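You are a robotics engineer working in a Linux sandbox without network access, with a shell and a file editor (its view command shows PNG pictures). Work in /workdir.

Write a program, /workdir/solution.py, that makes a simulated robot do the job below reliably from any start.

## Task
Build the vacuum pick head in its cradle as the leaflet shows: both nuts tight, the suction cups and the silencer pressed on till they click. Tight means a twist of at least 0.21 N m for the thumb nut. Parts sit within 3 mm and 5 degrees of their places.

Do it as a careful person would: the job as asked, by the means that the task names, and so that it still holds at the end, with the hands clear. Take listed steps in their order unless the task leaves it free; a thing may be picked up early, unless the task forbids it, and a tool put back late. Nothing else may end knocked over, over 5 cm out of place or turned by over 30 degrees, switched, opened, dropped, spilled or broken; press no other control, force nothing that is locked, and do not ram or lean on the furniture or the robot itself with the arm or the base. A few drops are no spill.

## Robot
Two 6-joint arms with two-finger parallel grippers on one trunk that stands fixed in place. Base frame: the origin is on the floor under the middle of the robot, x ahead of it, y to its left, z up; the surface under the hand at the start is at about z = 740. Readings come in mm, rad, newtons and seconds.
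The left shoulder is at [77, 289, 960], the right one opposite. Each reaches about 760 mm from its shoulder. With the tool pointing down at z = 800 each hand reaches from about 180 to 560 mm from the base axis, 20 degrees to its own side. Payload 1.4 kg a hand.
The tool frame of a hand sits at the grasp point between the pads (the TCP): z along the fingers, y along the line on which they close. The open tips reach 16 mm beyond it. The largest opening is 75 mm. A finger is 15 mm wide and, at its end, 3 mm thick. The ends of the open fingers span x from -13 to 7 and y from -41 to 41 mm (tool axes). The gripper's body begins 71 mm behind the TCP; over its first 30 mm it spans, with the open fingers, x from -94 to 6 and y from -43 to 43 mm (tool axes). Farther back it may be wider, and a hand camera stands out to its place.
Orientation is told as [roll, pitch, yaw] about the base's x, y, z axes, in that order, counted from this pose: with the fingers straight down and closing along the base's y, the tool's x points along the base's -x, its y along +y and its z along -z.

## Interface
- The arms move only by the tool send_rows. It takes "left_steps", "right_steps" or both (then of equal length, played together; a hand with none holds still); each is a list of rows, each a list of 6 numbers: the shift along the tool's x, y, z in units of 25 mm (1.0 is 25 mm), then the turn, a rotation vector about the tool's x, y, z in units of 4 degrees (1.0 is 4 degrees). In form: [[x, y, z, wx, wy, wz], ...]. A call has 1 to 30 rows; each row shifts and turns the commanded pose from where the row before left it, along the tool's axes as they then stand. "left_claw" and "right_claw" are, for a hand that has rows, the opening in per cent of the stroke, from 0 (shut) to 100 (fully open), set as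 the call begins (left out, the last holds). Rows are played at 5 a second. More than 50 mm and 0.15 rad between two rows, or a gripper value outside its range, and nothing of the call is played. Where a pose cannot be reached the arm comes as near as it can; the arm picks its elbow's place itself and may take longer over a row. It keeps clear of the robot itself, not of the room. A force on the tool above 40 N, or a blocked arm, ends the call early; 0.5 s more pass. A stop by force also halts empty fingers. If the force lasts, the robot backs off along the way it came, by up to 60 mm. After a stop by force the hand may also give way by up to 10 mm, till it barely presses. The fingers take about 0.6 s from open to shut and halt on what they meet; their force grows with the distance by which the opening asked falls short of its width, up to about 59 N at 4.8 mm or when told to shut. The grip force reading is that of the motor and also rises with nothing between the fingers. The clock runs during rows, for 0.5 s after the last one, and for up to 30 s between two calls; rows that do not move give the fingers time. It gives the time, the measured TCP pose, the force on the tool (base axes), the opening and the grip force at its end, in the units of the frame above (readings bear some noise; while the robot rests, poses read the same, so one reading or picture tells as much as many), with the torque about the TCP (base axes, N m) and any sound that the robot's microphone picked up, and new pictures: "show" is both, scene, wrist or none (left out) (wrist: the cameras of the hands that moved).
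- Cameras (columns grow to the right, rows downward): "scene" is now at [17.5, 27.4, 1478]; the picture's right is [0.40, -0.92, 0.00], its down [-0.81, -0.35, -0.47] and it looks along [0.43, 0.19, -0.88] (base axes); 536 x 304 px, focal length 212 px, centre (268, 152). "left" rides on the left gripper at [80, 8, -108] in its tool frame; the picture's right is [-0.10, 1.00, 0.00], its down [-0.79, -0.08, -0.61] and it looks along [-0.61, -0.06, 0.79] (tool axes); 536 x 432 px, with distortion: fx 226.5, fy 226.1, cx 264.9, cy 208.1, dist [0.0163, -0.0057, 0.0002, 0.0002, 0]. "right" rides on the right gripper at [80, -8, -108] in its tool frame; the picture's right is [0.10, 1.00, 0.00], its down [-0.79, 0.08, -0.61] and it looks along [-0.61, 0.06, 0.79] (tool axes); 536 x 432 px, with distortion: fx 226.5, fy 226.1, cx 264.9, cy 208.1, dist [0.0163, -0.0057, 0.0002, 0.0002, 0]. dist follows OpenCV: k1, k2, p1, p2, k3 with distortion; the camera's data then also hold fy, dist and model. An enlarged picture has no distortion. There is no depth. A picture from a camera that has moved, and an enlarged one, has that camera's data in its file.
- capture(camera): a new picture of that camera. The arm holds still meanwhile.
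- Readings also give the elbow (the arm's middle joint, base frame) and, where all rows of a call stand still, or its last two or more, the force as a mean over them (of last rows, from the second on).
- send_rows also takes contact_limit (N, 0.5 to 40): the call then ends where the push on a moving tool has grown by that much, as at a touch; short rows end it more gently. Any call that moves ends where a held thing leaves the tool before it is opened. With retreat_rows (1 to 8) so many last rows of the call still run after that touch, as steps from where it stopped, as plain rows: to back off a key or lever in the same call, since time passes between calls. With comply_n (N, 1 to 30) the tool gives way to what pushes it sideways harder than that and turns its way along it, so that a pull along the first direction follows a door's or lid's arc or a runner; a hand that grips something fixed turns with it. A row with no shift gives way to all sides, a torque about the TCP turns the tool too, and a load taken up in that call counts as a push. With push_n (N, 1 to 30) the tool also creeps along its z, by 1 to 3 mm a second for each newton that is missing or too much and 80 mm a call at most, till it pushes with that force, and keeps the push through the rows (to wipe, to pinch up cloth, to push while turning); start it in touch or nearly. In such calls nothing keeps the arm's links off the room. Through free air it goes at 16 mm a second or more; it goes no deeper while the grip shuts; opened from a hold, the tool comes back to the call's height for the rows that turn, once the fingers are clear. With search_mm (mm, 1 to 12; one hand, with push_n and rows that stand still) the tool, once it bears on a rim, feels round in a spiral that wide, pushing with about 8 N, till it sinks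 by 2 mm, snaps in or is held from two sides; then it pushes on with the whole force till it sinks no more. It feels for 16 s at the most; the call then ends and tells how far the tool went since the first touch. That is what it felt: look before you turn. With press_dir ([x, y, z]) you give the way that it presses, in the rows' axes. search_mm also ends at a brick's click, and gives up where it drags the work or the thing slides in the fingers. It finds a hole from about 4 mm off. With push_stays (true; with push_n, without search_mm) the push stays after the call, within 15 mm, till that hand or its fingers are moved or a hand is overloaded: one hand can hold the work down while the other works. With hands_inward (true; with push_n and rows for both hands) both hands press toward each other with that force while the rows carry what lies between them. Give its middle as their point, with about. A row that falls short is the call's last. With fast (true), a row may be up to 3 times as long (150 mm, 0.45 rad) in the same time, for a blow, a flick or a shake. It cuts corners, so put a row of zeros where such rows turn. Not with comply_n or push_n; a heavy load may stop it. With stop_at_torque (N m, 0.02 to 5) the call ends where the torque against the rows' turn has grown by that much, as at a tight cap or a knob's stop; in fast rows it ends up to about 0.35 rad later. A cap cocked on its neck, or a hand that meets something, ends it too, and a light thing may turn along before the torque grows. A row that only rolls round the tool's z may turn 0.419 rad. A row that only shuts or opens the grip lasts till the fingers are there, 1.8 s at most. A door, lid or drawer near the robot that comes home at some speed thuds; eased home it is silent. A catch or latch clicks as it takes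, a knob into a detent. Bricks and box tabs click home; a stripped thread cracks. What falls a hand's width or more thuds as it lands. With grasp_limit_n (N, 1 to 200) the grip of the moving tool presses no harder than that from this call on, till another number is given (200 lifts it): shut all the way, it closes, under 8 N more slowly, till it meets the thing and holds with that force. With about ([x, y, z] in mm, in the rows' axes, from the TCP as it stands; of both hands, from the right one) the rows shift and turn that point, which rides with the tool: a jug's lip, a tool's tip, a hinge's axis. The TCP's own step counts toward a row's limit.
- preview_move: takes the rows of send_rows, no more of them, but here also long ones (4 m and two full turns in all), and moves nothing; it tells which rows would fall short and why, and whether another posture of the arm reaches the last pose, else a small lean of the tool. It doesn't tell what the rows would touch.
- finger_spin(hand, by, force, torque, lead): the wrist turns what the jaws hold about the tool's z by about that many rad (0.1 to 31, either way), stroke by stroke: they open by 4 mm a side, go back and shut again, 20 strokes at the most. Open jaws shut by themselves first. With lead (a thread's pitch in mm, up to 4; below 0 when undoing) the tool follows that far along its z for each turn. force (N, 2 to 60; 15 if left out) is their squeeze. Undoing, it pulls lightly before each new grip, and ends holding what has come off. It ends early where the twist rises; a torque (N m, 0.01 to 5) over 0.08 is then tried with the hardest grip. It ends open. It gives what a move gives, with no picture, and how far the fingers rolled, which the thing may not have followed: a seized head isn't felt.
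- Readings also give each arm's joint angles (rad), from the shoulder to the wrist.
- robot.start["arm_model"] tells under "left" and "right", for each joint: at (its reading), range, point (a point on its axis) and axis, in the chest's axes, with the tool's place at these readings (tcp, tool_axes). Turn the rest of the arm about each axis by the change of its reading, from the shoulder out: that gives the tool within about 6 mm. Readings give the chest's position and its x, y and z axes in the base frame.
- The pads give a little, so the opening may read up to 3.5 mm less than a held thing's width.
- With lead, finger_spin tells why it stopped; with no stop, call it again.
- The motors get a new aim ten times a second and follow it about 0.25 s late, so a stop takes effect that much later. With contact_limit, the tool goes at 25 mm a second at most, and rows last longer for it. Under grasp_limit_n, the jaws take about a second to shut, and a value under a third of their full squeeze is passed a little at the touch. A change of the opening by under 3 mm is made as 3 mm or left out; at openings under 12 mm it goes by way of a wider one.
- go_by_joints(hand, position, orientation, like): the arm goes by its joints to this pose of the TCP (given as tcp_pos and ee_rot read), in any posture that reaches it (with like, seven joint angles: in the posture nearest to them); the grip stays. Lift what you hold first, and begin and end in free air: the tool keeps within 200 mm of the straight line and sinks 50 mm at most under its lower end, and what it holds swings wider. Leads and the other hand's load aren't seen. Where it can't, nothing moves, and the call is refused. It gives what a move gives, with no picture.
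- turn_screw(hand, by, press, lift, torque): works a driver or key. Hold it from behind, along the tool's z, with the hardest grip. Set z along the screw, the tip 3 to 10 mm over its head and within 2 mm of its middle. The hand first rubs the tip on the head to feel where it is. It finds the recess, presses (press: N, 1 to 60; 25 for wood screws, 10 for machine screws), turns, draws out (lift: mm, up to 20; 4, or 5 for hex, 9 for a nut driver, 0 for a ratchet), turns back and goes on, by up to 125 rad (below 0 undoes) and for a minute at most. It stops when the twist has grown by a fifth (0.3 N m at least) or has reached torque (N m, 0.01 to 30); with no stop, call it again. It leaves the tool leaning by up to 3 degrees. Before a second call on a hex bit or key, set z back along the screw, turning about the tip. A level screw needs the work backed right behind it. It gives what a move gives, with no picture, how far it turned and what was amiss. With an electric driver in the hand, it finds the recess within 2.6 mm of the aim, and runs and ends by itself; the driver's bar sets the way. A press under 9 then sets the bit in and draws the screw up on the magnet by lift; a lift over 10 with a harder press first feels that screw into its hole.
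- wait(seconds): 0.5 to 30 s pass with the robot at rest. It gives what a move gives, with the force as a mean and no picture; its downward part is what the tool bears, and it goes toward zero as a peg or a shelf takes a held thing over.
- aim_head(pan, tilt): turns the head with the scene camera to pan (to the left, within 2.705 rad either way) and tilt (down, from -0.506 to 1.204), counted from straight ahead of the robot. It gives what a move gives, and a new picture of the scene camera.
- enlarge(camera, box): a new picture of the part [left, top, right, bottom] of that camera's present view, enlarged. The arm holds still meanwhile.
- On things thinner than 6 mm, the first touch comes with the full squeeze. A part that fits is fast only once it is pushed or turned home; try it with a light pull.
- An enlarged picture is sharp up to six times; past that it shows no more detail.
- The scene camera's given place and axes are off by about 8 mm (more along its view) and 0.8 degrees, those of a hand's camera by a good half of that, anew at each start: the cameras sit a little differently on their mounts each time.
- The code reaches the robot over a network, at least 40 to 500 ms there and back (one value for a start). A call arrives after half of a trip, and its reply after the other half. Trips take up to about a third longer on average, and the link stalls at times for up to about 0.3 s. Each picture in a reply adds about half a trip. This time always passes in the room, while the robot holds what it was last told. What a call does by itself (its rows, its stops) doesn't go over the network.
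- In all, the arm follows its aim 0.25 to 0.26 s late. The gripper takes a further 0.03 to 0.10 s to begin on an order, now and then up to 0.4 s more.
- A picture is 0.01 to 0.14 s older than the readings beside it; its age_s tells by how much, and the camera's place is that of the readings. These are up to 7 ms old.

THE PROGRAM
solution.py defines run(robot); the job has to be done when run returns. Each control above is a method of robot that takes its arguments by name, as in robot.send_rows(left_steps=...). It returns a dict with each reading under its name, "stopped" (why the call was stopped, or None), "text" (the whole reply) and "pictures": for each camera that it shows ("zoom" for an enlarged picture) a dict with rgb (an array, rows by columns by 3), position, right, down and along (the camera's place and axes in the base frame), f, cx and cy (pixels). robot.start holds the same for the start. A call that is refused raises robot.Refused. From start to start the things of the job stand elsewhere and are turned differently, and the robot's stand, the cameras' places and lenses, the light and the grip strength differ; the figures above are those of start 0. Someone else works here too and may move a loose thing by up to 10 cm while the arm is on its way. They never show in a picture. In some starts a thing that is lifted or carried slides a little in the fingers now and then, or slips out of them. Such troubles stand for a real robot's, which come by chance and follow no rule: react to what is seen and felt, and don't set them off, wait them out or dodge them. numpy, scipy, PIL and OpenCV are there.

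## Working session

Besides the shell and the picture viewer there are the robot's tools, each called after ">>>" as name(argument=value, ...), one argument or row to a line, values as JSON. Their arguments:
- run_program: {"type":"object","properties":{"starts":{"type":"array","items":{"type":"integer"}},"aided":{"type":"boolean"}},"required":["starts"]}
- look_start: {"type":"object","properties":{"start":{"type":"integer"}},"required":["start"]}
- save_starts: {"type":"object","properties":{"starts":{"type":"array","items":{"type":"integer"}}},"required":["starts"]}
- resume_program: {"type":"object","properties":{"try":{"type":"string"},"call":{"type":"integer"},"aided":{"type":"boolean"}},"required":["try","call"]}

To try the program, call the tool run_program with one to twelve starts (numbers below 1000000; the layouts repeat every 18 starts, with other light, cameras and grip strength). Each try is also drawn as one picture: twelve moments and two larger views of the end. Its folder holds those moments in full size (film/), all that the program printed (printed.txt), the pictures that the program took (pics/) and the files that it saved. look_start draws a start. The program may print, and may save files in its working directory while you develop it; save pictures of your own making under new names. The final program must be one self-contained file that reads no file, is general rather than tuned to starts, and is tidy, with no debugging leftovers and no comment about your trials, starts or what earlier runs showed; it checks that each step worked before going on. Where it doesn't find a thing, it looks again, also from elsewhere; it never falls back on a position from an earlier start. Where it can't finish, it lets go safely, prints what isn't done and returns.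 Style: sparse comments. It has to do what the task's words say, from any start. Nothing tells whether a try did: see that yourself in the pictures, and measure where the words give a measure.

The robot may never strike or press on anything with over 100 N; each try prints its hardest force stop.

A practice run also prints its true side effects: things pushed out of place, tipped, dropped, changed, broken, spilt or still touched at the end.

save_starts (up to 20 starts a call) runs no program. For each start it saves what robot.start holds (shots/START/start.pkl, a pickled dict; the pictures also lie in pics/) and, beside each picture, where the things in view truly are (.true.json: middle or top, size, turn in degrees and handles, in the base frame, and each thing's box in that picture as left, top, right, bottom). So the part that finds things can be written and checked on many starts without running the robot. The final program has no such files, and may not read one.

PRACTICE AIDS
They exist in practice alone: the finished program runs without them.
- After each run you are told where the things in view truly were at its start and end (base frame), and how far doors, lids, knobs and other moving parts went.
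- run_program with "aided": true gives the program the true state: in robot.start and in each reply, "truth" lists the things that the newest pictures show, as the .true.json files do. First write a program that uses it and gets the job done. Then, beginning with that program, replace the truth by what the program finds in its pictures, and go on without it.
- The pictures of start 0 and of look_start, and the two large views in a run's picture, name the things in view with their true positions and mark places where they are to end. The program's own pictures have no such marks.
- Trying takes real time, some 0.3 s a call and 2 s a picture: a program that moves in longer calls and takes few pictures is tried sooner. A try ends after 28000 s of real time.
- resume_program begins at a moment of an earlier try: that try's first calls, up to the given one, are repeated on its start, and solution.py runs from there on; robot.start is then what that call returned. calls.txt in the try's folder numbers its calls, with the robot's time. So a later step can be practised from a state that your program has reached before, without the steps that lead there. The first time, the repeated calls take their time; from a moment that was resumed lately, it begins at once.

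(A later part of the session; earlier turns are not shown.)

```bash
cd /workdir; wc -l src/*.py; cat src/a_geom.py src/b_shapes.py
```

```text
   95 src/a_geom.py
  206 src/b_shapes.py
  201 src/c_vision.py
  292 src/d_find.py
  195 src/e_arm.py
  167 src/f_bench.py
 1156 total
"""Builds the vacuum pick head in its cradle. Lengths are in mm, angles in rad."""
import cv2
import numpy as np
from scipy.spatial import ConvexHull
from scipy.spatial.transform import Rotation

EX, EY, UP = np.eye(3)
DOWNWARD = np.diag([-1.0, 1.0, -1.0])
DEG = np.pi / 180


# ---------------------------------------------------------------- geometry

def norm(v):
    return np.linalg.norm(v, axis=-1)


def unit(v):
    return v / (norm(v)[..., None] + 1e-12)


def turn(w):
    return Rotation.from_rotvec(w).as_matrix()


def about(axis, angle):
    return turn(np.multiply.outer(angle, axis))


def turn_of(R):
    return Rotation.from_matrix(R).as_rotvec()


def swing(a, b):
    """The shortest rotation that takes direction a to direction b."""
    w = np.cross(a, b)
    return turn(unit(w) * np.arctan2(norm(w), np.dot(a, b)))


def angle_between(a, b):
    return np.arctan2(norm(np.cross(a, b)), np.sum(a * b, -1))


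def heading(v):
    return np.arctan2(v[..., 1], v[..., 0])


def flat(v):
    return v * [1, 1, 0]


def lattice(*axes):
    return np.stack(np.meshgrid(*axes, indexing="ij"), -1).reshape(-1, len(axes))


class Kinematics:
    """Closed-form kinematics of one arm, for arrays of poses; the right arm mirrors the left."""
    BASE = np.array([60.0, 300.0, 960.0])
    WRIST = np.array([-44.0, 0.0, -166.3])
    REST = np.array([[1.0, 0, 0], [0, 0, -1], [0, 1, 0]])
    SHOULDER, UPPER, FORE, KINK, LINK = 20.0, 264.0, 252.24, -0.2402, 74.0
    JOINTS = [0, 1, 3, 4, 5, 6]

    def __init__(self, side, ranges):
        self.mirror = np.array([1.0, 1.0 if side == "left" else -1.0, 1.0])
        self.base = self.BASE * self.mirror
        self.low, self.high = np.array(ranges)[self.JOINTS].T

    def joints(self, p, R):
        p, R = p * self.mirror, R * np.outer(self.mirror, self.mirror)
        w = p + R @ self.WRIST - self.BASE
        q1 = -heading(w)
        A = about(UP, q1) @ R @ self.REST.T
        pitch = np.arctan2(A[..., 2, 1], -A[..., 0, 1]) + np.pi / 2
        r = norm(flat(w)) - self.SHOULDER - self.LINK * np.sin(pitch)
        z = w[..., 2] - self.LINK * np.cos(pitch)
        c = (r * r + z * z - self.UPPER ** 2 - self.FORE ** 2) / (2 * self.UPPER * self.FORE)
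        bend = np.arccos(np.clip(c, -1, 1))
        q2 = np.arctan2(r, z) - np.arctan2(self.FORE * np.sin(bend), self.UPPER + self.FORE * np.cos(bend))
        q3 = bend - self.KINK
        return np.stack([q1, q2, q3, pitch - q2 - q3, np.arccos(np.clip(A[..., 1, 1], -1, 1)),
                         np.arctan2(-A[..., 1, 0], A[..., 1, 2])], -1)

    def pose(self, q):
        q1, q2, q3, q4, q5, q6 = np.moveaxis(q, -1, 0)
        links = ((self.UPPER, q2), (self.FORE, q2 + q3 + self.KINK), (self.LINK, q2 + q3 + q4))
        r = self.SHOULDER + sum(length * np.sin(a) for length, a in links)
        z = sum(length * np.cos(a) for length, a in links)
        R = about(UP, -q1) @ about(EY, q2 + q3 + q4) @ about(EX, -q5) @ about(EY, q6) @ self.REST
        p = self.BASE + np.stack([r * np.cos(q1), -r * np.sin(q1), z], -1) - R @ self.WRIST
        return p * self.mirror, R * np.outer(self.mirror, self.mirror)

    def margin(self, q):
        """How far a posture is from the joint limits and from the stretched elbow."""
        return np.minimum(np.minimum(q - self.low, self.high - q).min(-1), (q[..., 2] + self.KINK - 0.2) / 2)


# ---------------------------------------------------------------- shapes

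TABLE, MAT = 740.0, 746.0
PORTS, STUDS = (-76.0, -38.0, 38.0, 76.0), (-118.0, 118.0)
RACK_HOLES = [(-85, 7.5), (-42.5, 7.5), (0, 7.5), (42.5, 7.5), (85, 9.5)]


def box(lo, hi):
    return lattice(*zip(lo, hi)).astype(float)


def box_lines(v):
    return [(v[i], v[i + k]) for i in range(8) for k in (1, 2, 4) if not i & k]


def chain(points):
    return list(zip(points, points[1:]))


def loop(points, z):
    return chain([(x, y, z) for x, y in points + points[:1]])


def along(a, b, step):
    a, b = np.array(a, float), np.array(b, float)
    n = max(1, round(norm(b - a) / step))
    return a + (np.arange(n)[:, None] + 0.5) / n * (b - a), np.tile((b - a) / n, (n, 1))


def around(x, r, z, step):
    n = max(12, round(2 * np.pi * r / step))
    a = np.arange(n) * 2 * np.pi / n
    out = np.c_[np.cos(a), np.sin(a), 0 * a]
    return r * out + [x, 0, z], np.cross(UP, out) * 2 * np.pi * r / n


class Shape:
    """Convex solids and turned profiles (x, [(r, z), ...]), with the lines and rings that show on them."""

    def __init__(self, solids=(), lines=(), lathes=(), rings=(), step=2.07, fine=0.83):
        self.solids = [np.array(v, float) for v in solids]
        self.planes = [np.unique(ConvexHull(v).equations.round(6), axis=0) for v in self.solids]
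        self.lathes = [(x, np.array(p, float)) for x, p in lathes]
        marks = [along(a, b, step) for a, b in lines] + [around(*ring, fine) for ring in rings]
        self.marks = [np.vstack([np.zeros((0, 3))] + [m[k] for m in marks]) for k in (0, 1)]
        self.cones = np.array([(x, *a, *b) for x, p in self.lathes for a, b in chain(p) if b[1] > a[1]]).reshape(-1, 5)
        flanks = [np.hstack(along(c[:3], c[[0, 3, 4]], fine * 0.7)) for c in self.cones]
        self.flanks = np.vstack([np.zeros((0, 6))] + flanks)
        self.corners = np.vstack(self.solids + [around(x, r, z, 4)[0] for x, p in self.lathes for r, z in p])
        self.lo, self.hi = self.corners.min(0), self.corners.max(0)

    def edges(self, eye):
        """Points of the outline as seen from the eye, and the piece of outline that each stands for."""
        x, r, z, _, dr, dz = self.flanks.T
        c = (r + dr * (eye[2] - z) / dz) / (np.hypot(eye[0] - x, eye[1]) + 1e-9)
        P, T = [self.marks[0]], [self.marks[1]]
        for side in (1, -1):
            a = np.arctan2(eye[1], eye[0] - x) + side * np.arccos(np.clip(c, -1, 1))
            P.append(np.c_[x + r * np.cos(a), r * np.sin(a), z])
            T.append(np.c_[dr * np.cos(a), dr * np.sin(a), dz] * (np.abs(c) < 0.97)[:, None])
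        return np.vstack(P), np.vstack(T)

    def hides(self, P, eye):
        far = norm(eye - P)
        D = (eye - P) / far[:, None] + 1e-9
        a, b = (self.lo - P) / D, (self.hi - P) / D
        i = np.flatnonzero(np.minimum(np.maximum(a, b).min(1), far) > np.maximum(np.minimum(a, b).max(1), 0.3))
        hidden = np.zeros(len(P), bool)
        P, D = P[i], D[i]
        for planes in self.planes:
            rate = D @ planes[:, :3].T
            t = -(P @ planes[:, :3].T + planes[:, 3] + 0.1) / rate
            hidden[i] |= np.where(rate > 0, t, 1e9).min(1) > np.where(rate < 0, t, 0.6).max(1)
        if len(self.cones):
            x, r0, z0, r1, z1 = self.cones.T
            (px, py, pz), (dx, dy, dz) = P.T[:, :, None], D.T[:, :, None]
            a, b, k = (z0 - pz) / dz, (z1 - pz) / dz, (r1 - r0) / (z1 - z0)
            t0, t1 = np.maximum(np.minimum(a, b), 0.3), np.maximum(a, b)
            r, dr, px = r0 - 0.05 + k * (pz - z0), k * dz, px - x
            A, B, C = dx * dx + dy * dy - dr * dr, px * dx + py * dy - r * dr, px * px + py * py - r * r
            for t in (t0, t1, np.clip(-B / A, t0, t1)):
                hidden[i] |= ((t1 > t0) & (A * t * t + 2 * B * t + C < 0)).any(1)
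        return hidden

    def distance(self, P):
        d = [(P @ planes[:, :3].T + planes[:, 3]).max(-1) for planes in self.planes]
        for x, r0, z0, r1, z1 in self.cones:
            side = np.hypot(P[..., 0] - x, P[..., 1]) - max(r0, r1)
            d.append(np.maximum(side, np.maximum(z0 - P[..., 2], P[..., 2] - z1)))
        return np.min(d, 0)


def turned(profile, rings, bores=()):
    return Shape(lathes=[(0, profile)], rings=[(0, *profile[i]) for i in rings] + [(0, *b) for b in bores])


def slab(length, width, height, holes=(), step=2.07):
    v = box((-length / 2, -width / 2, 0), (length / 2, width / 2, height))
    return Shape([v], box_lines(v), rings=[(x, r, height) for x, r in holes], step=step)


def bored(centre, port, stud):
    return [(0, centre)] + [(x, port) for x in PORTS] + [(x, stud) for x in STUDS]


def cradle_shape(base=10.0, inner=100.3, outer=146.0, half=25.8, pocket=15.8, end=135.8, floor=30.0, top=36.0):
    solids = [box((-150, -45, 0), (150, 45, base))]
    lines = box_lines(solids[0])
    for s in (1, -1):
        a, b, e = s * inner, s * outer, s * end
        solids += [box((a, -half, 1), (b, half, floor)), box((e, -half, 1), (b, half, top)),
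                   box((a, -half, 1), (b, -pocket, top)), box((a, pocket, 1), (b, half, top))]
        block = [(a, -half), (b, -half), (b, half), (a, half)]
        hollow = [(a, pocket), (e, pocket), (e, -pocket), (a, -pocket)]
        lines += loop(block + hollow, top) + loop(block, base) + loop(hollow, floor)
        lines += [((x, y, base), (x, y, top)) for x, y in block]
    return Shape(solids, lines)


def bar_shape(under=14.0, top=22.0, half=15.0, stud=3.9, foot=5.7, tip=72.0, crown=2.7, chamfer=1.5):
    v = box((-135, -half, under), (135, half, top))
    studs = [(x, [(stud, top), (stud, tip - chamfer), (crown, tip)]) for x in STUDS]
    rings = [(0, 25, 0), (0, 25, foot)] + [(x, *ring) for x in STUDS for ring in ((stud, top), (crown, tip))]
    return Shape([v], box_lines(v), studs + [(0, [(25, 0), (25, foot)])], rings)


def leaflet_shape(half=212.0, back=150.0, height=260.0):
    face = [(-half, 0, 0), (half, 0, 0), (half, back, height), (-half, back, height)]
    return Shape([face + [(-half, 190, 0), (half, 190, 0)]], chain(face + face[:1]), step=6.1)


def basket_shape(x=161.0, y=127.0, height=57.5):
    lines = []
    for z in (0, height):
        for s in (1, -1):
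            lines += [((20 - x, s * y, z), (x - 20, s * y, z)), ((s * x, 20 - y, z), (s * x, y - 20, z))]
    return Shape([box((-x, -y, 0), (x, y, height))], lines, step=6.1)


def finger_shape():
    """The finger on the +y side, shut."""
    end = [(x, y, 16) for x in (6.0, -5.2) for y in (0, 2.9)]
    knee = [(x, y, -10) for x in (7.4, -26.5) for y in (0, 6.8)]
    root = [(x, y, -35) for x in (7.4, -55) for y in (0, 24)]
    slide = [(x, y, z) for x in (7.4, -94) for y in (0, 33) for z in (-44, -72)]
    lines = [(end[1], knee[1]), (end[2], knee[2]), (end[0], knee[0]), (end[0], end[2]), (end[0], (6.0, 2.1, 16))]
    return Shape([end + knee, knee + root, root + slide], lines, step=0.43)


SHAPES = {
    "mat": slab(812, 329, MAT - TABLE, step=6.1),
    "rack": slab(210, 34, 14, RACK_HOLES),
    "leaflet": leaflet_shape(),
    "basket": basket_shape(),
    "cradle": cradle_shape(),
    "bar": bar_shape(),
    "manifold": slab(270, 44, 24, bored(9.25, 7.25, 4.5)),
    "plate": slab(270, 44, 8, bored(6.5, 5.6, 4.5)),
    "filter": turned([(5.8, 0), (7, 1.2), (7, 8.8), (5.8, 10)], (0, 1, 2, 3)),
    "stem": turned([(5.8, 0), (7, 1.2), (7, 10.5), (5, 10.5), (5, 39), (4.2, 40), (2.9, 40), (2.9, 46.6), (1.75, 49)],
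                   (0, 1, 2, 5, 8)),
    "cartridge": turned([(7.8, 0), (9, 1.2), (9, 21.5), (6, 21.5), (6, 37), (5.2, 38), (2.9, 38), (2.9, 44.6), (1.75, 47)],
                        (0, 1, 2, 5, 8)),
    "nut": turned([(9, 0), (9, 5.5), (14.8, 5.5), (14.8, 16)], (0, 2, 3), [(4.2, 16)]),
    "silencer": turned([(8, 0), (8, 12), (7.3, 14), (8, 16), (8, 18), (7.3, 20), (8, 22), (8, 25), (7.3, 26)], (0, 8)),
    "cup": turned([(7.5, 0), (7.5, 11), (9.9, 12.8), (6.8, 15.6), (9.9, 17.9), (6.8, 20.3), (10.1, 24)], (0, 2, 4, 6)),
    "finger": finger_shape(),
    "palm": Shape([box((-96, -52, -105), (8, 52, -50)), box((-105, -60, -200), (17, 60, -105))]),
    "camera": Shape([box((70, -26, -132), (112, 26, -90)), box((0, -16, -122), (80, 16, -106))]),
    "stand": Shape([box((-200, -495, 850), (155, 467, 895))]),
}
LONG = ("cradle", "bar", "manifold", "plate")
SMALL = {"filter": 4, "stem": 4, "cartridge": 1, "nut": 2, "silencer": 1, "cup": 4}


class Thing:
    def __init__(self, kind, p, R=np.eye(3)):
        self.kind, self.shape, self.p, self.R = kind, SHAPES[kind], np.array(p, float), R
        self.match = 0.0
        self.seen = 0.0

    def world(self, P):
        return np.asarray(P) @ self.R.T + self.p

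    def local(self, P):
        return (P - self.p) @ self.R

    def move(self, shift, rotation, centre):
        self.p, self.R = centre + rotation @ (self.p - centre) + shift, rotation @ self.R

    def copy(self):
        return Thing(self.kind, self.p, self.R)

    @property
    def axis(self):
        return self.R[:, 2]

    @property
    def height(self):
        return self.shape.hi[2]

    @property
    def middle(self):
        return self.p + self.axis * self.height / 2
```

```bash
cd /workdir; cat src/c_vision.py src/d_find.py
```

```text
# ---------------------------------------------------------------- fitting shapes to pictures

class View:
    def __init__(self, picture):
        self.rgb = np.ascontiguousarray(picture["rgb"], np.uint8)
        self.size = np.array(self.rgb.shape[1::-1])
        self.f = np.array([picture["f"], picture.get("fy", picture["f"])])
        self.centre = np.array([picture["cx"], picture["cy"]]) - 0.5
        self.k1, self.k2 = picture["dist"][:2] if picture.get("dist") is not None else (0.0, 0.0)
        self.p = np.array(picture["position"], float)
        self.R = Rotation.from_matrix(np.array([picture[k] for k in ("right", "down", "along")]).T).as_matrix()
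        self.blurred = {}

    move = Thing.move

    def project(self, P):
        X = (P - self.p) @ self.R
        x = X[..., :2] / np.maximum(X[..., 2:], 1.0)
        if self.k1:
            r2 = np.minimum((x * x).sum(-1, keepdims=True), 3.0)
            x = x * (1 + r2 * (self.k1 + r2 * self.k2))
        return self.centre + self.f * x

    def ray(self, uv):
        x = x0 = (np.asarray(uv, float) - self.centre) / self.f
        for _ in range(3):
            r2 = np.minimum((x * x).sum(-1, keepdims=True), 3.0)
            x = x0 / (1 + r2 * (self.k1 + r2 * self.k2))
        return x @ self.R[:, :2].T + self.R[:, 2]

    def pixels(self):
        return np.stack(np.meshgrid(*map(np.arange, self.size)), -1)

    def at_height(self, uv, z):
        d = self.ray(uv)
        return self.p + d * (z - self.p[2]) / np.minimum(d[..., 2:], -1e-3)

    def scale(self, P):
        """Pixels per mm at P."""
        return self.f[0] / np.maximum((P - self.p) @ self.R[:, 2], 1.0)

    def shows(self, P, border=3):
        uv = self.project(P)
        return ((uv > border) & (uv < self.size - 1 - border)).all(-1) & ((P - self.p) @ self.R[:, 2] > 25)

    def sample(self, uv, blur=0.7):
        blur = 0.7 * 1.5 ** round(np.log(max(blur, 0.7) / 0.7) / np.log(1.5))
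        if blur not in self.blurred:
            self.blurred[blur] = cv2.GaussianBlur(self.rgb.astype(np.float32), (0, 0), blur)
        n = uv.size // 2
        at = np.zeros((n // 1024 + 1, 1024, 2), np.float32)
        at.reshape(-1, 2)[:n] = uv.reshape(-1, 2)
        values = cv2.remap(self.blurred[blur], at, None, cv2.INTER_LINEAR, borderMode=cv2.BORDER_REPLICATE)
        return values.reshape(-1, 3)[:n].reshape(uv.shape[:-1] + (3,))

    def edginess(self, uv, normal, blur):
        """0..1: how much the picture looks like an edge with this normal."""
        n = normal * max(blur, 0.8)
        across, lengthwise = (norm(self.sample(uv + d, blur) - self.sample(uv - d, blur)) for d in (n, n[..., ::-1] * [-1, 1]))
        return np.maximum(across - lengthwise, 0) / (across + lengthwise + 8)


def unhidden(view, P, blockers):
    i = np.flatnonzero(view.shows(P))
    for b in blockers:
        if len(i):
            i = i[~b.shape.hides(b.local(P[i]), b.local(view.p))]
    return i


def outline(view, things, blockers, spacing=3.0):
    """Visible outline points, their tangents and their owners, a few pixels apart."""
    parts = []
    for k, t in enumerate(things):
        P, T = t.shape.edges(t.local(view.p))
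        P, T = t.world(P), T @ t.R.T
        length = np.cumsum(norm(view.project(P + T / 2) - view.project(P - T / 2)) * view.shows(P))
        keep = np.diff(length // spacing, prepend=0) > 0
        parts.append((P[keep], T[keep], np.full(keep.sum(), k)))
    P, T, owner = (np.concatenate(a) for a in zip(*parts))
    i = unhidden(view, P, list(things) + [b for b in blockers if b not in things])
    return P[i], unit(T[i]), owner[i]


def normals(view, P, T):
    uv = view.project(P)
    return uv, unit(view.project(P + 0.1 * T) - uv)[..., ::-1] * [-1, 1]


def nearest_edges(view, uv, n, reach):
    """Offset along each normal to the likeliest edge, and that edge's strength."""
    step = max(0.5, reach / 8)
    s = np.arange(-round(reach / step) - 2, round(reach / step) + 3) * step
    at = uv[:, None] + s[:, None] * n[:, None]
    t = n[:, None, ::-1] * [-1, 1]
    v = sum(view.sample(at + k * t, step) for k in (-1.2, 0, 1.2)) / 3
    g = norm(v[:, 2:] - v[:, :-2])
    a, b, c, s = g[:, :-2], g[:, 1:-1], g[:, 2:], s[2:-2]
    score = ((b >= a) & (b > c)) * b / (b + 10) * np.exp(-(s / reach) ** 2)
    at = np.arange(len(uv)), score.argmax(1)
    a, b, c = a[at], b[at], c[at]
    return s[at[1]] + step * np.clip(0.5 * (a - c) / np.minimum(a - 2 * b + c, -1e-6), -1, 1), b * (score[at] > 0)


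def rate(view, P, T, moves, centre, blur, most=240):
    """How well an outline fits after each move (shift, turn about the centre); poor moves drop out early."""
    order = np.random.default_rng(0).permutation(len(P))[:most]
    score, alive = np.zeros(len(moves)), np.arange(len(moves))
    for n in (24, 80, most) if len(moves) > 500 else (most,):
        i = order[:n]
        score[:] = 0
        for part in np.array_split(alive, len(alive) * n // 200000 + 1):
            Q = turn(moves[part, 3:]).transpose(0, 2, 1)
            X = (P[i] - centre) @ Q + centre + moves[part, None, :3]
            score[part] = (view.edginess(*normals(view, X, T[i] @ Q), blur) * view.shows(X)).sum(1) / max(len(i), 1)
        alive = np.argsort(-score)[:max(200, len(alive) // 6)]
    return score


class Freedom:
    """Things (or views) that may move as one, and the spread of that move: three shifts, three turns."""

    def __init__(self, members, centre, spread, axes=np.eye(3)):
        self.members, self.centre = members, np.array(centre, float)
        self.basis = np.kron(np.eye(2), axes) * np.array(spread, float)
        self.used = np.zeros(6)

    def apply(self, x):
        self.used += x
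        m = self.basis @ x
        for member in self.members:
            member.move(m[:3], turn(m[3:]), self.centre)
        self.centre = self.centre + m[:3]


def refine(views, things, blockers, freedoms, reach=2.0, rounds=6):
    """Pulls outlines onto the edges within reach (mm); leaves each thing's share of matched outline in .match."""
    for fraction in np.geomspace(1, min(1.0, 0.5 / reach), rounds):
        rows, errors, weights, widths, owners, hits = [], [], [], [], [], []
        for view in views:
            P, T, owner = outline(view, things, blockers)
            if not len(P):
                continue
            uv, n = normals(view, P, T)
            scale = np.median(view.scale(P))
            L = np.clip(reach * fraction * scale, 2.0, 30.0)
            s, strength = nearest_edges(view, uv, n, L)
            g = np.stack([((view.project(P + 0.01 * e) - uv) * n).sum(1) * 100 for e in np.eye(3)], 1)
            J = []
            for f in freedoms:
                sign = np.array([t in f.members for t in things], float)[owner] - (view in f.members)
                J.append(sign[:, None] * np.c_[g, np.cross(P - f.centre, g)] @ f.basis)
            sigma = np.hypot(0.6, 0.25 * scale)
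            rows.append(np.hstack(J) / sigma)
            errors.append(s / sigma)
            weights.append(strength / (strength + 4) * (strength > 1.5))
            widths.append(np.full(len(s), 0.5 * L / sigma))
            owners.append(owner)
            hits.append(strength > 2)
        if not rows:
            for t in things:
                t.match = t.seen = 0.0
            return 0.0
        J, e, w0, width, owner, hit = (np.concatenate(a) for a in (rows, errors, weights, widths, owners, hits))
        used = np.concatenate([f.used for f in freedoms])
        x = np.zeros(len(used))
        for k in (2, 1.4, 1, 0.8, 0.7, 0.7):
            w = w0 / (1 + ((e - J @ x) / (k * width)) ** 2) ** 2
            x = np.linalg.solve(J.T @ (J * w[:, None]) + np.eye(len(x)), J.T @ (w * e) - used)
        for f, part in zip(freedoms, x.reshape(-1, 6)):
            f.apply(part)
    hit &= np.abs(e - J @ x) < 1.2
    for k, t in enumerate(things):
        t.seen = (owner == k).sum()
        t.match = hit[owner == k].sum() / max(t.seen, 8)
    return hit.mean()


def snap(view, things, blockers, freedom, ranges, step):
    """Tries a grid of moves (ranges: shifts in mm and turns along the freedom's axes) and takes the best."""
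    P, T, _ = outline(view, things, blockers)
    if len(P) < 10:
        return 0.0
    lever = np.percentile(norm(P - freedom.centre), 80)
    steps = [step] * 3 + [1.5 * step / lever] * 3
    grid = lattice(*[np.arange(-round(r / s), round(r / s) + 1) * s for r, s in zip(ranges, steps)])
    axes = unit(freedom.basis.T)
    moves = grid @ axes
    score = rate(view, P, T, moves, freedom.centre, 0.55 * step * np.median(view.scale(P)))
    best = (score * (1 - 0.05 * ((grid / np.maximum(ranges, 1e-9)) ** 2).sum(1))).argmax()
    shift, Q = moves[best, :3], turn(moves[best, 3:])
    for member in freedom.members:
        if view in freedom.members:
            member.move(-shift, Q.T, freedom.centre + shift)
        else:
            member.move(shift, Q, freedom.centre)
    if view not in freedom.members:
        freedom.centre = freedom.centre + shift
    return score[best]


# ---------------------------------------------------------------- finding things

FIXED = 1e-6
HUES = {"cartridge": (-15, 14, 0.5), "filter": (17, 40, 0.45), "nut": (28, 60, 0.16), "silencer": (38, 62, 0.35),
        "cup": (198, 228, 0.4), "cradle": (105, 165, 0.2)}


def on_plane(thing, shift, twist):
    return Freedom([thing], thing.p, [shift, shift, FIXED, FIXED, FIXED, twist])


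def stitch(wide, tiles, lo, hi, scale=1.3):
    """One view straight down, put together from a picture and enlarged parts of it."""
    size = (np.subtract(hi, lo) * scale).astype(int)
    picture = dict(rgb=np.zeros((*size, 3)), position=wide.p, right=-EY, down=-EX, along=-UP, f=scale * (wide.p[2] - MAT),
                   cx=(hi[1] - wide.p[1]) * scale, cy=(hi[0] - wide.p[0]) * scale)
    view = View(picture)
    P = view.at_height(view.pixels(), MAT)
    base = cv2.remap(wide.rgb, wide.project(P).astype(np.float32), None, cv2.INTER_LINEAR, borderMode=cv2.BORDER_REPLICATE)
    view.rgb = base.copy()
    for tile in tiles:
        inside = tile.shows(P, 1)
        if inside.any():
            part = cv2.remap(tile.rgb, tile.project(P).astype(np.float32), None, cv2.INTER_LINEAR)[inside]
            view.rgb[inside] = np.clip(part * (base[inside].mean(0) / part.mean(0)), 0, 255)
    return view


def coloured(view, kind):
    """Mask of the pixels that have this part's colour."""
    rgb = cv2.GaussianBlur(view.rgb, (0, 0), 1.0).astype(np.float32) + 1
    some = rgb[::5, ::5].reshape(-1, 3)
    grey = some[(some.min(1) > 0.72 * some.max(1)) & (some[:, 1] > 90)]
    if len(grey) > 50:
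        grey = grey[grey[:, 1] >= np.median(grey[:, 1])]
        rgb /= np.median(grey / grey[:, 1:2], 0).clip(0.88, 1.14)
    h, s, v = cv2.split(cv2.cvtColor(rgb, cv2.COLOR_RGB2HSV))
    low, high, saturation = HUES[kind]
    return ((h - low) % 360 < high - low) & (s > saturation) & (v > 35)


def mask_at(mask, uv):
    u, v = np.moveaxis(uv.round().astype(int), -1, 0)
    return mask[v.clip(0, mask.shape[0] - 1), u.clip(0, mask.shape[1] - 1)]


def colour_share(view, mask, thing, blockers):
    z = np.linspace(0.15, 0.9, 6) * thing.height
    r = 0.7 * np.interp(z, *thing.shape.lathes[0][1].T[::-1])
    P = thing.world(np.vstack([around(0, *ring, 9)[0] for ring in zip(r, z)]))
    P = P[unhidden(view, P, [b for b in blockers if b is not thing])]
    return mask_at(mask, view.project(P)).sum() / max(len(P), 20)


def straight_edges(view):
    grey = cv2.cvtColor(view.rgb, cv2.COLOR_RGB2GRAY)
    found = cv2.createLineSegmentDetector(quant=1.2).detect(grey)[0]
    return np.zeros((0, 2, 2)) if found is None else found.reshape(-1, 2, 2)


def share_in_view(view, thing, blockers):
    P = thing.world(thing.shape.marks[0][::5])
    return len(unhidden(view, P, [b for b in blockers if b is not thing])) / len(P)


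def plausible(view, thing, others):
    """Whether a long thing has the right colour and a place of its own."""
    kind = thing.kind
    if kind == "leaflet":
        return thing.R[0, 1] > 0.7 and view.sample(view.project(thing.world(lattice([-150, 0, 150], [0], [-25])))).std(0).max() < 25
    reach = 0.8 * thing.shape.hi[0]
    if kind == "basket":
        c = view.sample(view.project(thing.world(lattice([-reach, 0, reach], [-70, 0, 70], [45]))))
        return (c[:, 2] > 1.4 * c[:, 0]).mean() > 0.6
    if kind == "mat":
        return sum((np.abs(thing.local(t.p)) < thing.shape.hi)[:2].all() for t in others if t.kind in LONG + ("rack",)) > 1
    if kind == "cradle":
        c = view.sample(view.project(thing.world(lattice([-130, -110, 110, 130], [-12, 12], [33]))))
        return (c[:, 1] > 1.15 * c[:, 0]).mean() > 0.45
    P = thing.world(lattice(np.array([-0.9, -0.53, -0.18, 0.18, 0.53, 0.9]) * reach, [-10, 10], [thing.shape.solids[0][:, 2].max()]))
    if len(unhidden(view, P - 12 * unit(view.p - P), [t for t in others if t.kind != "mat"])) < 7:
        return False
    light = np.median(view.sample(view.project(P)))
    return light < 85 if kind == "plate" else light > 95


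def find_long(view, segments, kind, others, floor=0.0):
    """Lays a long edge of the shape on each straight edge of the picture and keeps the best fit."""
    shape = SHAPES[kind]
    z = {"plate": MAT + 9, "mat": TABLE, "leaflet": TABLE, "basket": TABLE}.get(kind, MAT) + floor
    edge = np.array([0, shape.solids[0][:, 1].min(), 0 if kind == "leaflet" else shape.solids[0][:, 2].max()])
    ends = view.at_height(segments, z + edge[2])
    lengths = norm(ends[:, 1] - ends[:, 0])
    blockers = [t for t in others if t.kind != "mat"]
    found = []
    for a, b in ends[(lengths > max(70, 0.35 * shape.hi[0])) & (lengths < 2.12 * shape.hi[0])]:
        slack = 1.07 * shape.hi[0] - norm(b - a) / 2
        for d in (unit(b - a), unit(a - b)):
            R = about(UP, heading(d))
            thing = Thing(kind, (a + b) / 2 - R @ edge, R)
            P, T, _ = outline(view, [thing], [], 6)
            if len(P) > 20:
                shifts = np.arange(-slack, slack + 1, 2.0)[:, None] * d
                score = rate(view, P, T, np.c_[shifts, 0 * shifts], thing.p, 1.5 * view.scale(thing.p))
                thing.p += shifts[score.argmax()]
                found.append((score.max(), thing))
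    best = []
    for _, t in sorted(found, key=lambda f: -f[0]):
        if len(best) < 5 and plausible(view, t, others) and share_in_view(view, t, blockers) > (0.6 if kind in LONG else 0.45):
            refine([view], [t], blockers, [Freedom([t], t.p, [8, 8, 6, 0.01, 0.01, 0.05])], 4, 4)
            best.append((fit_of(view, t, blockers) * share_in_view(view, t, blockers) ** 0.5, t))
    score, thing = max(best, key=lambda f: f[0], default=(0, None))
    return thing if score > (0.4 if kind in LONG + ("rack",) else 0.2) else None


def fit_of(view, thing, blockers):
    P, T, _ = outline(view, [thing], blockers, 2)
    return view.edginess(*normals(view, P, T), 0.3 * view.scale(thing.p)).sum() / (len(P) + 8) if len(P) else 0.0


def ground(P, others, margin=1.5):
    z = np.full(np.shape(P)[:-1], TABLE)
    for mat in others:
        if mat.kind == "mat":
            z = np.where((np.abs(mat.local(P)) < mat.shape.hi + margin)[..., :2].all(-1), MAT, z)
    return z


def settle(view, thing, others):
    """Slides a small thing along the line of sight till it rests on the mat or the table."""
    sight = (view.p - thing.middle) / (view.p - thing.middle)[2]
    if thing.axis[2] > 0.98:
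        thing.p = thing.p + sight * (MAT - thing.p[2])
        thing.p = thing.p + sight * (ground(thing.p, others) - MAT)
    else:
        P = thing.world(thing.shape.corners)
        rise = TABLE - P[:, 2].min()
        P = P + sight * rise
        thing.p = thing.p + sight * (rise + (ground(P, others, -3) - P[:, 2]).max())


def posed(kind, middle, axis):
    return Thing(kind, middle - axis * SHAPES[kind].hi[2] / 2, swing(UP, axis))


def fallen_axes(kind, count=32):
    a = np.arange(count) * 2 * np.pi / count
    axes = np.c_[np.cos(a), np.sin(a), 0 * a]
    return axes[:count // 2] if kind == "filter" else axes


def loose(thing, shift=5.0, rise=None):
    standing = thing.axis[2] > 0.995
    tilt = FIXED if standing else 0.15
    return Freedom([thing], thing.middle, [shift, shift, rise or (FIXED if standing else 1.5), tilt, tilt, tilt])


def quality(view, thing, blockers, mask):
    q = fit_of(view, thing, blockers) * min(1, share_in_view(view, thing, blockers) + 0.35)
    if mask is None or q == 0:
        return q
    if thing.kind not in HUES:
        return q * min(1, 0.2 + 1.3 * colour_share(view, mask, thing, blockers))
    uv = view.project(thing.world(thing.shape.corners))
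    rim = uv[ConvexHull(uv).vertices]
    spill = mask_at(mask, rim + unit(rim - rim.mean(0)) * 3.5 * view.scale(thing.p)).mean()
    return q * min(1, colour_share(view, mask, thing, blockers) + 0.15) * (1 - 0.7 * spill)


def try_poses(view, kind, spots, axes, step, keep):
    """The best few poses with the middle at one of the spots and one of the axes."""
    centre, found = spots.mean(0), []
    for axis in axes:
        P, T, _ = outline(view, [posed(kind, centre, axis)], [], max(2.0, 1.6 * view.scale(centre)))
        if len(P) > 10:
            score = rate(view, P, T, np.c_[spots - centre, 0 * spots], centre, 0.5 * step * view.scale(centre), 100)
            for _ in range(keep):
                i = score.argmax()
                found.append((score[i], posed(kind, spots[i], axis)))
                score = score * (norm(spots - spots[i]) > 12)
    return found


def distinct(view, found):
    """The candidates that no better one covers in the picture."""
    kept = []
    found = sorted(found, key=lambda f: -f[0])
    while found:
        kept.append(found.pop(0))
        if found:
            P = np.array([t.middle for _, t in found])
            found = [found[i] for i in unhidden(view, P - 80 * unit(view.p - P), [kept[-1][1]])]
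    return kept


def polish(view, found, others, mask, count):
    blockers = [t for t in others if t.kind != "mat"]
    result = []
    for _, thing in distinct(view, found)[:count]:
        variants = [thing]
        if thing.axis[2] < 0.5 and thing.height > 40:
            side = unit(np.cross(thing.axis, view.p - thing.middle))
            variants += [posed(thing.kind, thing.middle, about(side, a) @ thing.axis) for a in (0.3, 0.65)]
        for t in variants:
            for reach in (2.0, 1.0):
                settle(view, t, others)
                refine([view], [t], blockers, [loose(t)], reach, 2)
            result.append((quality(view, t, blockers, mask) - 0.03 * (t.axis[2] < 0.99), t))
    return result


def unexplained(view, others, area):
    """Mask of the fine detail that belongs neither to a long edge nor to a known thing: bare metal parts."""
    top = stitch(view, [], np.subtract(area[0], 80), np.add(area[1], 80))
    grey = cv2.GaussianBlur(top.rgb[..., 1], (0, 0), 0.7)
    rest = np.full(grey.shape, 255.0, np.float32)
    for way in [t.R[:, k] for t in others if t.kind == "mat" for k in (0, 1)] or [EX, EY]:
        shifts = np.arange(-5, 6)[:, None] * 18 * way[1::-1]
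        copies = [cv2.warpAffine(grey, np.c_[np.eye(2), s], tuple(top.size), borderMode=cv2.BORDER_REPLICATE) for s in shifts]
        d = grey - np.partition(copies, 5, axis=0)[5].astype(np.float32)
        rest = np.where(np.abs(d) < np.abs(rest), d, rest)
    P = top.at_height(top.pixels(), MAT)
    known = (~view.shows(P)).astype(np.uint8)
    for t in others:
        if t.kind == "mat":
            x, y = (P - t.p) @ t.R[:, 0], (P - t.p) @ t.R[:, 1] * np.sign(t.R[0, 1]) + t.shape.hi[1]
            known[y < -15] = 1
            lettering = (np.abs(x) < 75) & (y < 38)
            rest[lettering] = np.minimum(rest[lettering] + 12, 0)
            continue
        hulls = t.shape.solids + [np.vstack([around(x, *ring, 3)[0] for ring in p]) for x, p in t.shape.lathes]
        if t.kind in LONG:
            hulls.append(box(t.shape.lo - [6, 13, 9], flat(t.shape.hi) + [6, 13, 0]))
        for v in hulls:
            v = t.world(v)
            v[:, 2] = v[:, 2].clip(max=top.p[2] - 5)
            cv2.fillConvexPoly(known, cv2.convexHull(top.project(v).round().astype(np.int32)), 1)
    detail = np.abs(rest - cv2.GaussianBlur(rest, (0, 0), 2.5)) * (1 - cv2.dilate(known, np.ones((9, 9))))
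    level = 1.6 + 1.5 * np.median(detail[detail > 0]) if detail.any() else 1.0
    mask = cv2.GaussianBlur(np.minimum(detail, 3 * level), (0, 0), 3) > level
    uv = top.project(view.at_height(view.pixels(), MAT)).astype(np.float32)
    return cv2.remap(mask.astype(np.uint8), uv, None, cv2.INTER_NEAREST) > 0


def find_small(view, kind, others, area, wanted):
    """Candidates (quality, thing) within the area (low corner, high corner), best first."""
    step = 1.5
    spots = lattice(*[np.arange(a, b, step) for a, b in zip(*area)], [MAT + 0.4 * SHAPES[kind].hi[2]])
    spots = spots[view.shows(spots)]
    if not len(spots):
        return []
    if kind in HUES:
        near = mask = coloured(view, kind)
    else:
        mask = unexplained(view, others, area)
        near = cv2.GaussianBlur(mask.astype(np.float32), (0, 0), 9 * np.median(view.scale(spots))) > 0.05
    spots = spots[mask_at(near, view.project(spots))]
    raised = spots + 16 * unit(view.p - spots)
    spots = spots[unhidden(view, raised, [t for t in others if t.kind != "mat"])]
    cell = (spots[:, :2] // (0.08 * (view.p[2] - MAT))) @ [1000, 1]
    groups = [spots[cell == c] for c in np.unique(cell)]
    result = []
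    for axes in ([UP], fallen_axes(kind)):
        found = [f for g in groups if len(g) > 5 for f in try_poses(view, kind, g, axes, step, 3 if len(axes) == 1 else 1)]
        found = [(score * (0.3 + colour_share(view, mask, t, [])), t) for score, t in found]
        result = distinct(view, result + polish(view, found, others, mask, wanted + 5))
        sure = [t for q, t in result if q > (0.48 if kind in HUES else 0.38)]
        if len(sure) >= wanted:
            break
        groups = [g[unhidden(view, g - 40 * unit(view.p - g), sure)] for g in groups]
    return result


def find_fixtures(view, wide):
    """The long parts and what else stands on the bench; levels the view on them."""
    segments, things = straight_edges(view), [Thing("stand", [0, 0, 0])]
    for kind in ("manifold", "plate", "cradle", "bar", "rack", "mat", "leaflet", "basket"):
        thing = find_long(view, segments, kind, things)
        if thing is None:
            continue
        things.append(thing)
        z = {"plate": MAT + 9, "mat": TABLE, "leaflet": TABLE, "basket": TABLE}.get(kind, MAT)
        if len(things) == 2:
            shift = (z - thing.p[2]) * wide.R[:, 2] / wide.R[2, 2]
            view.p, wide.p, thing.p = view.p + shift, wide.p + shift, thing.p + shift
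        thing.p, thing.R = view.at_height(view.project(thing.p), z), about(UP, heading(thing.R[:, 0]))
        if kind in ("mat", "basket"):
            level = Freedom([view, wide], things[1].p, [FIXED, FIXED, 20, 0.02, 0.02, FIXED])
            refine([view], things[1:], things, [level] + [on_plane(t, 10, 0.05) for t in things[1:]], 5, 5)
    return things
```

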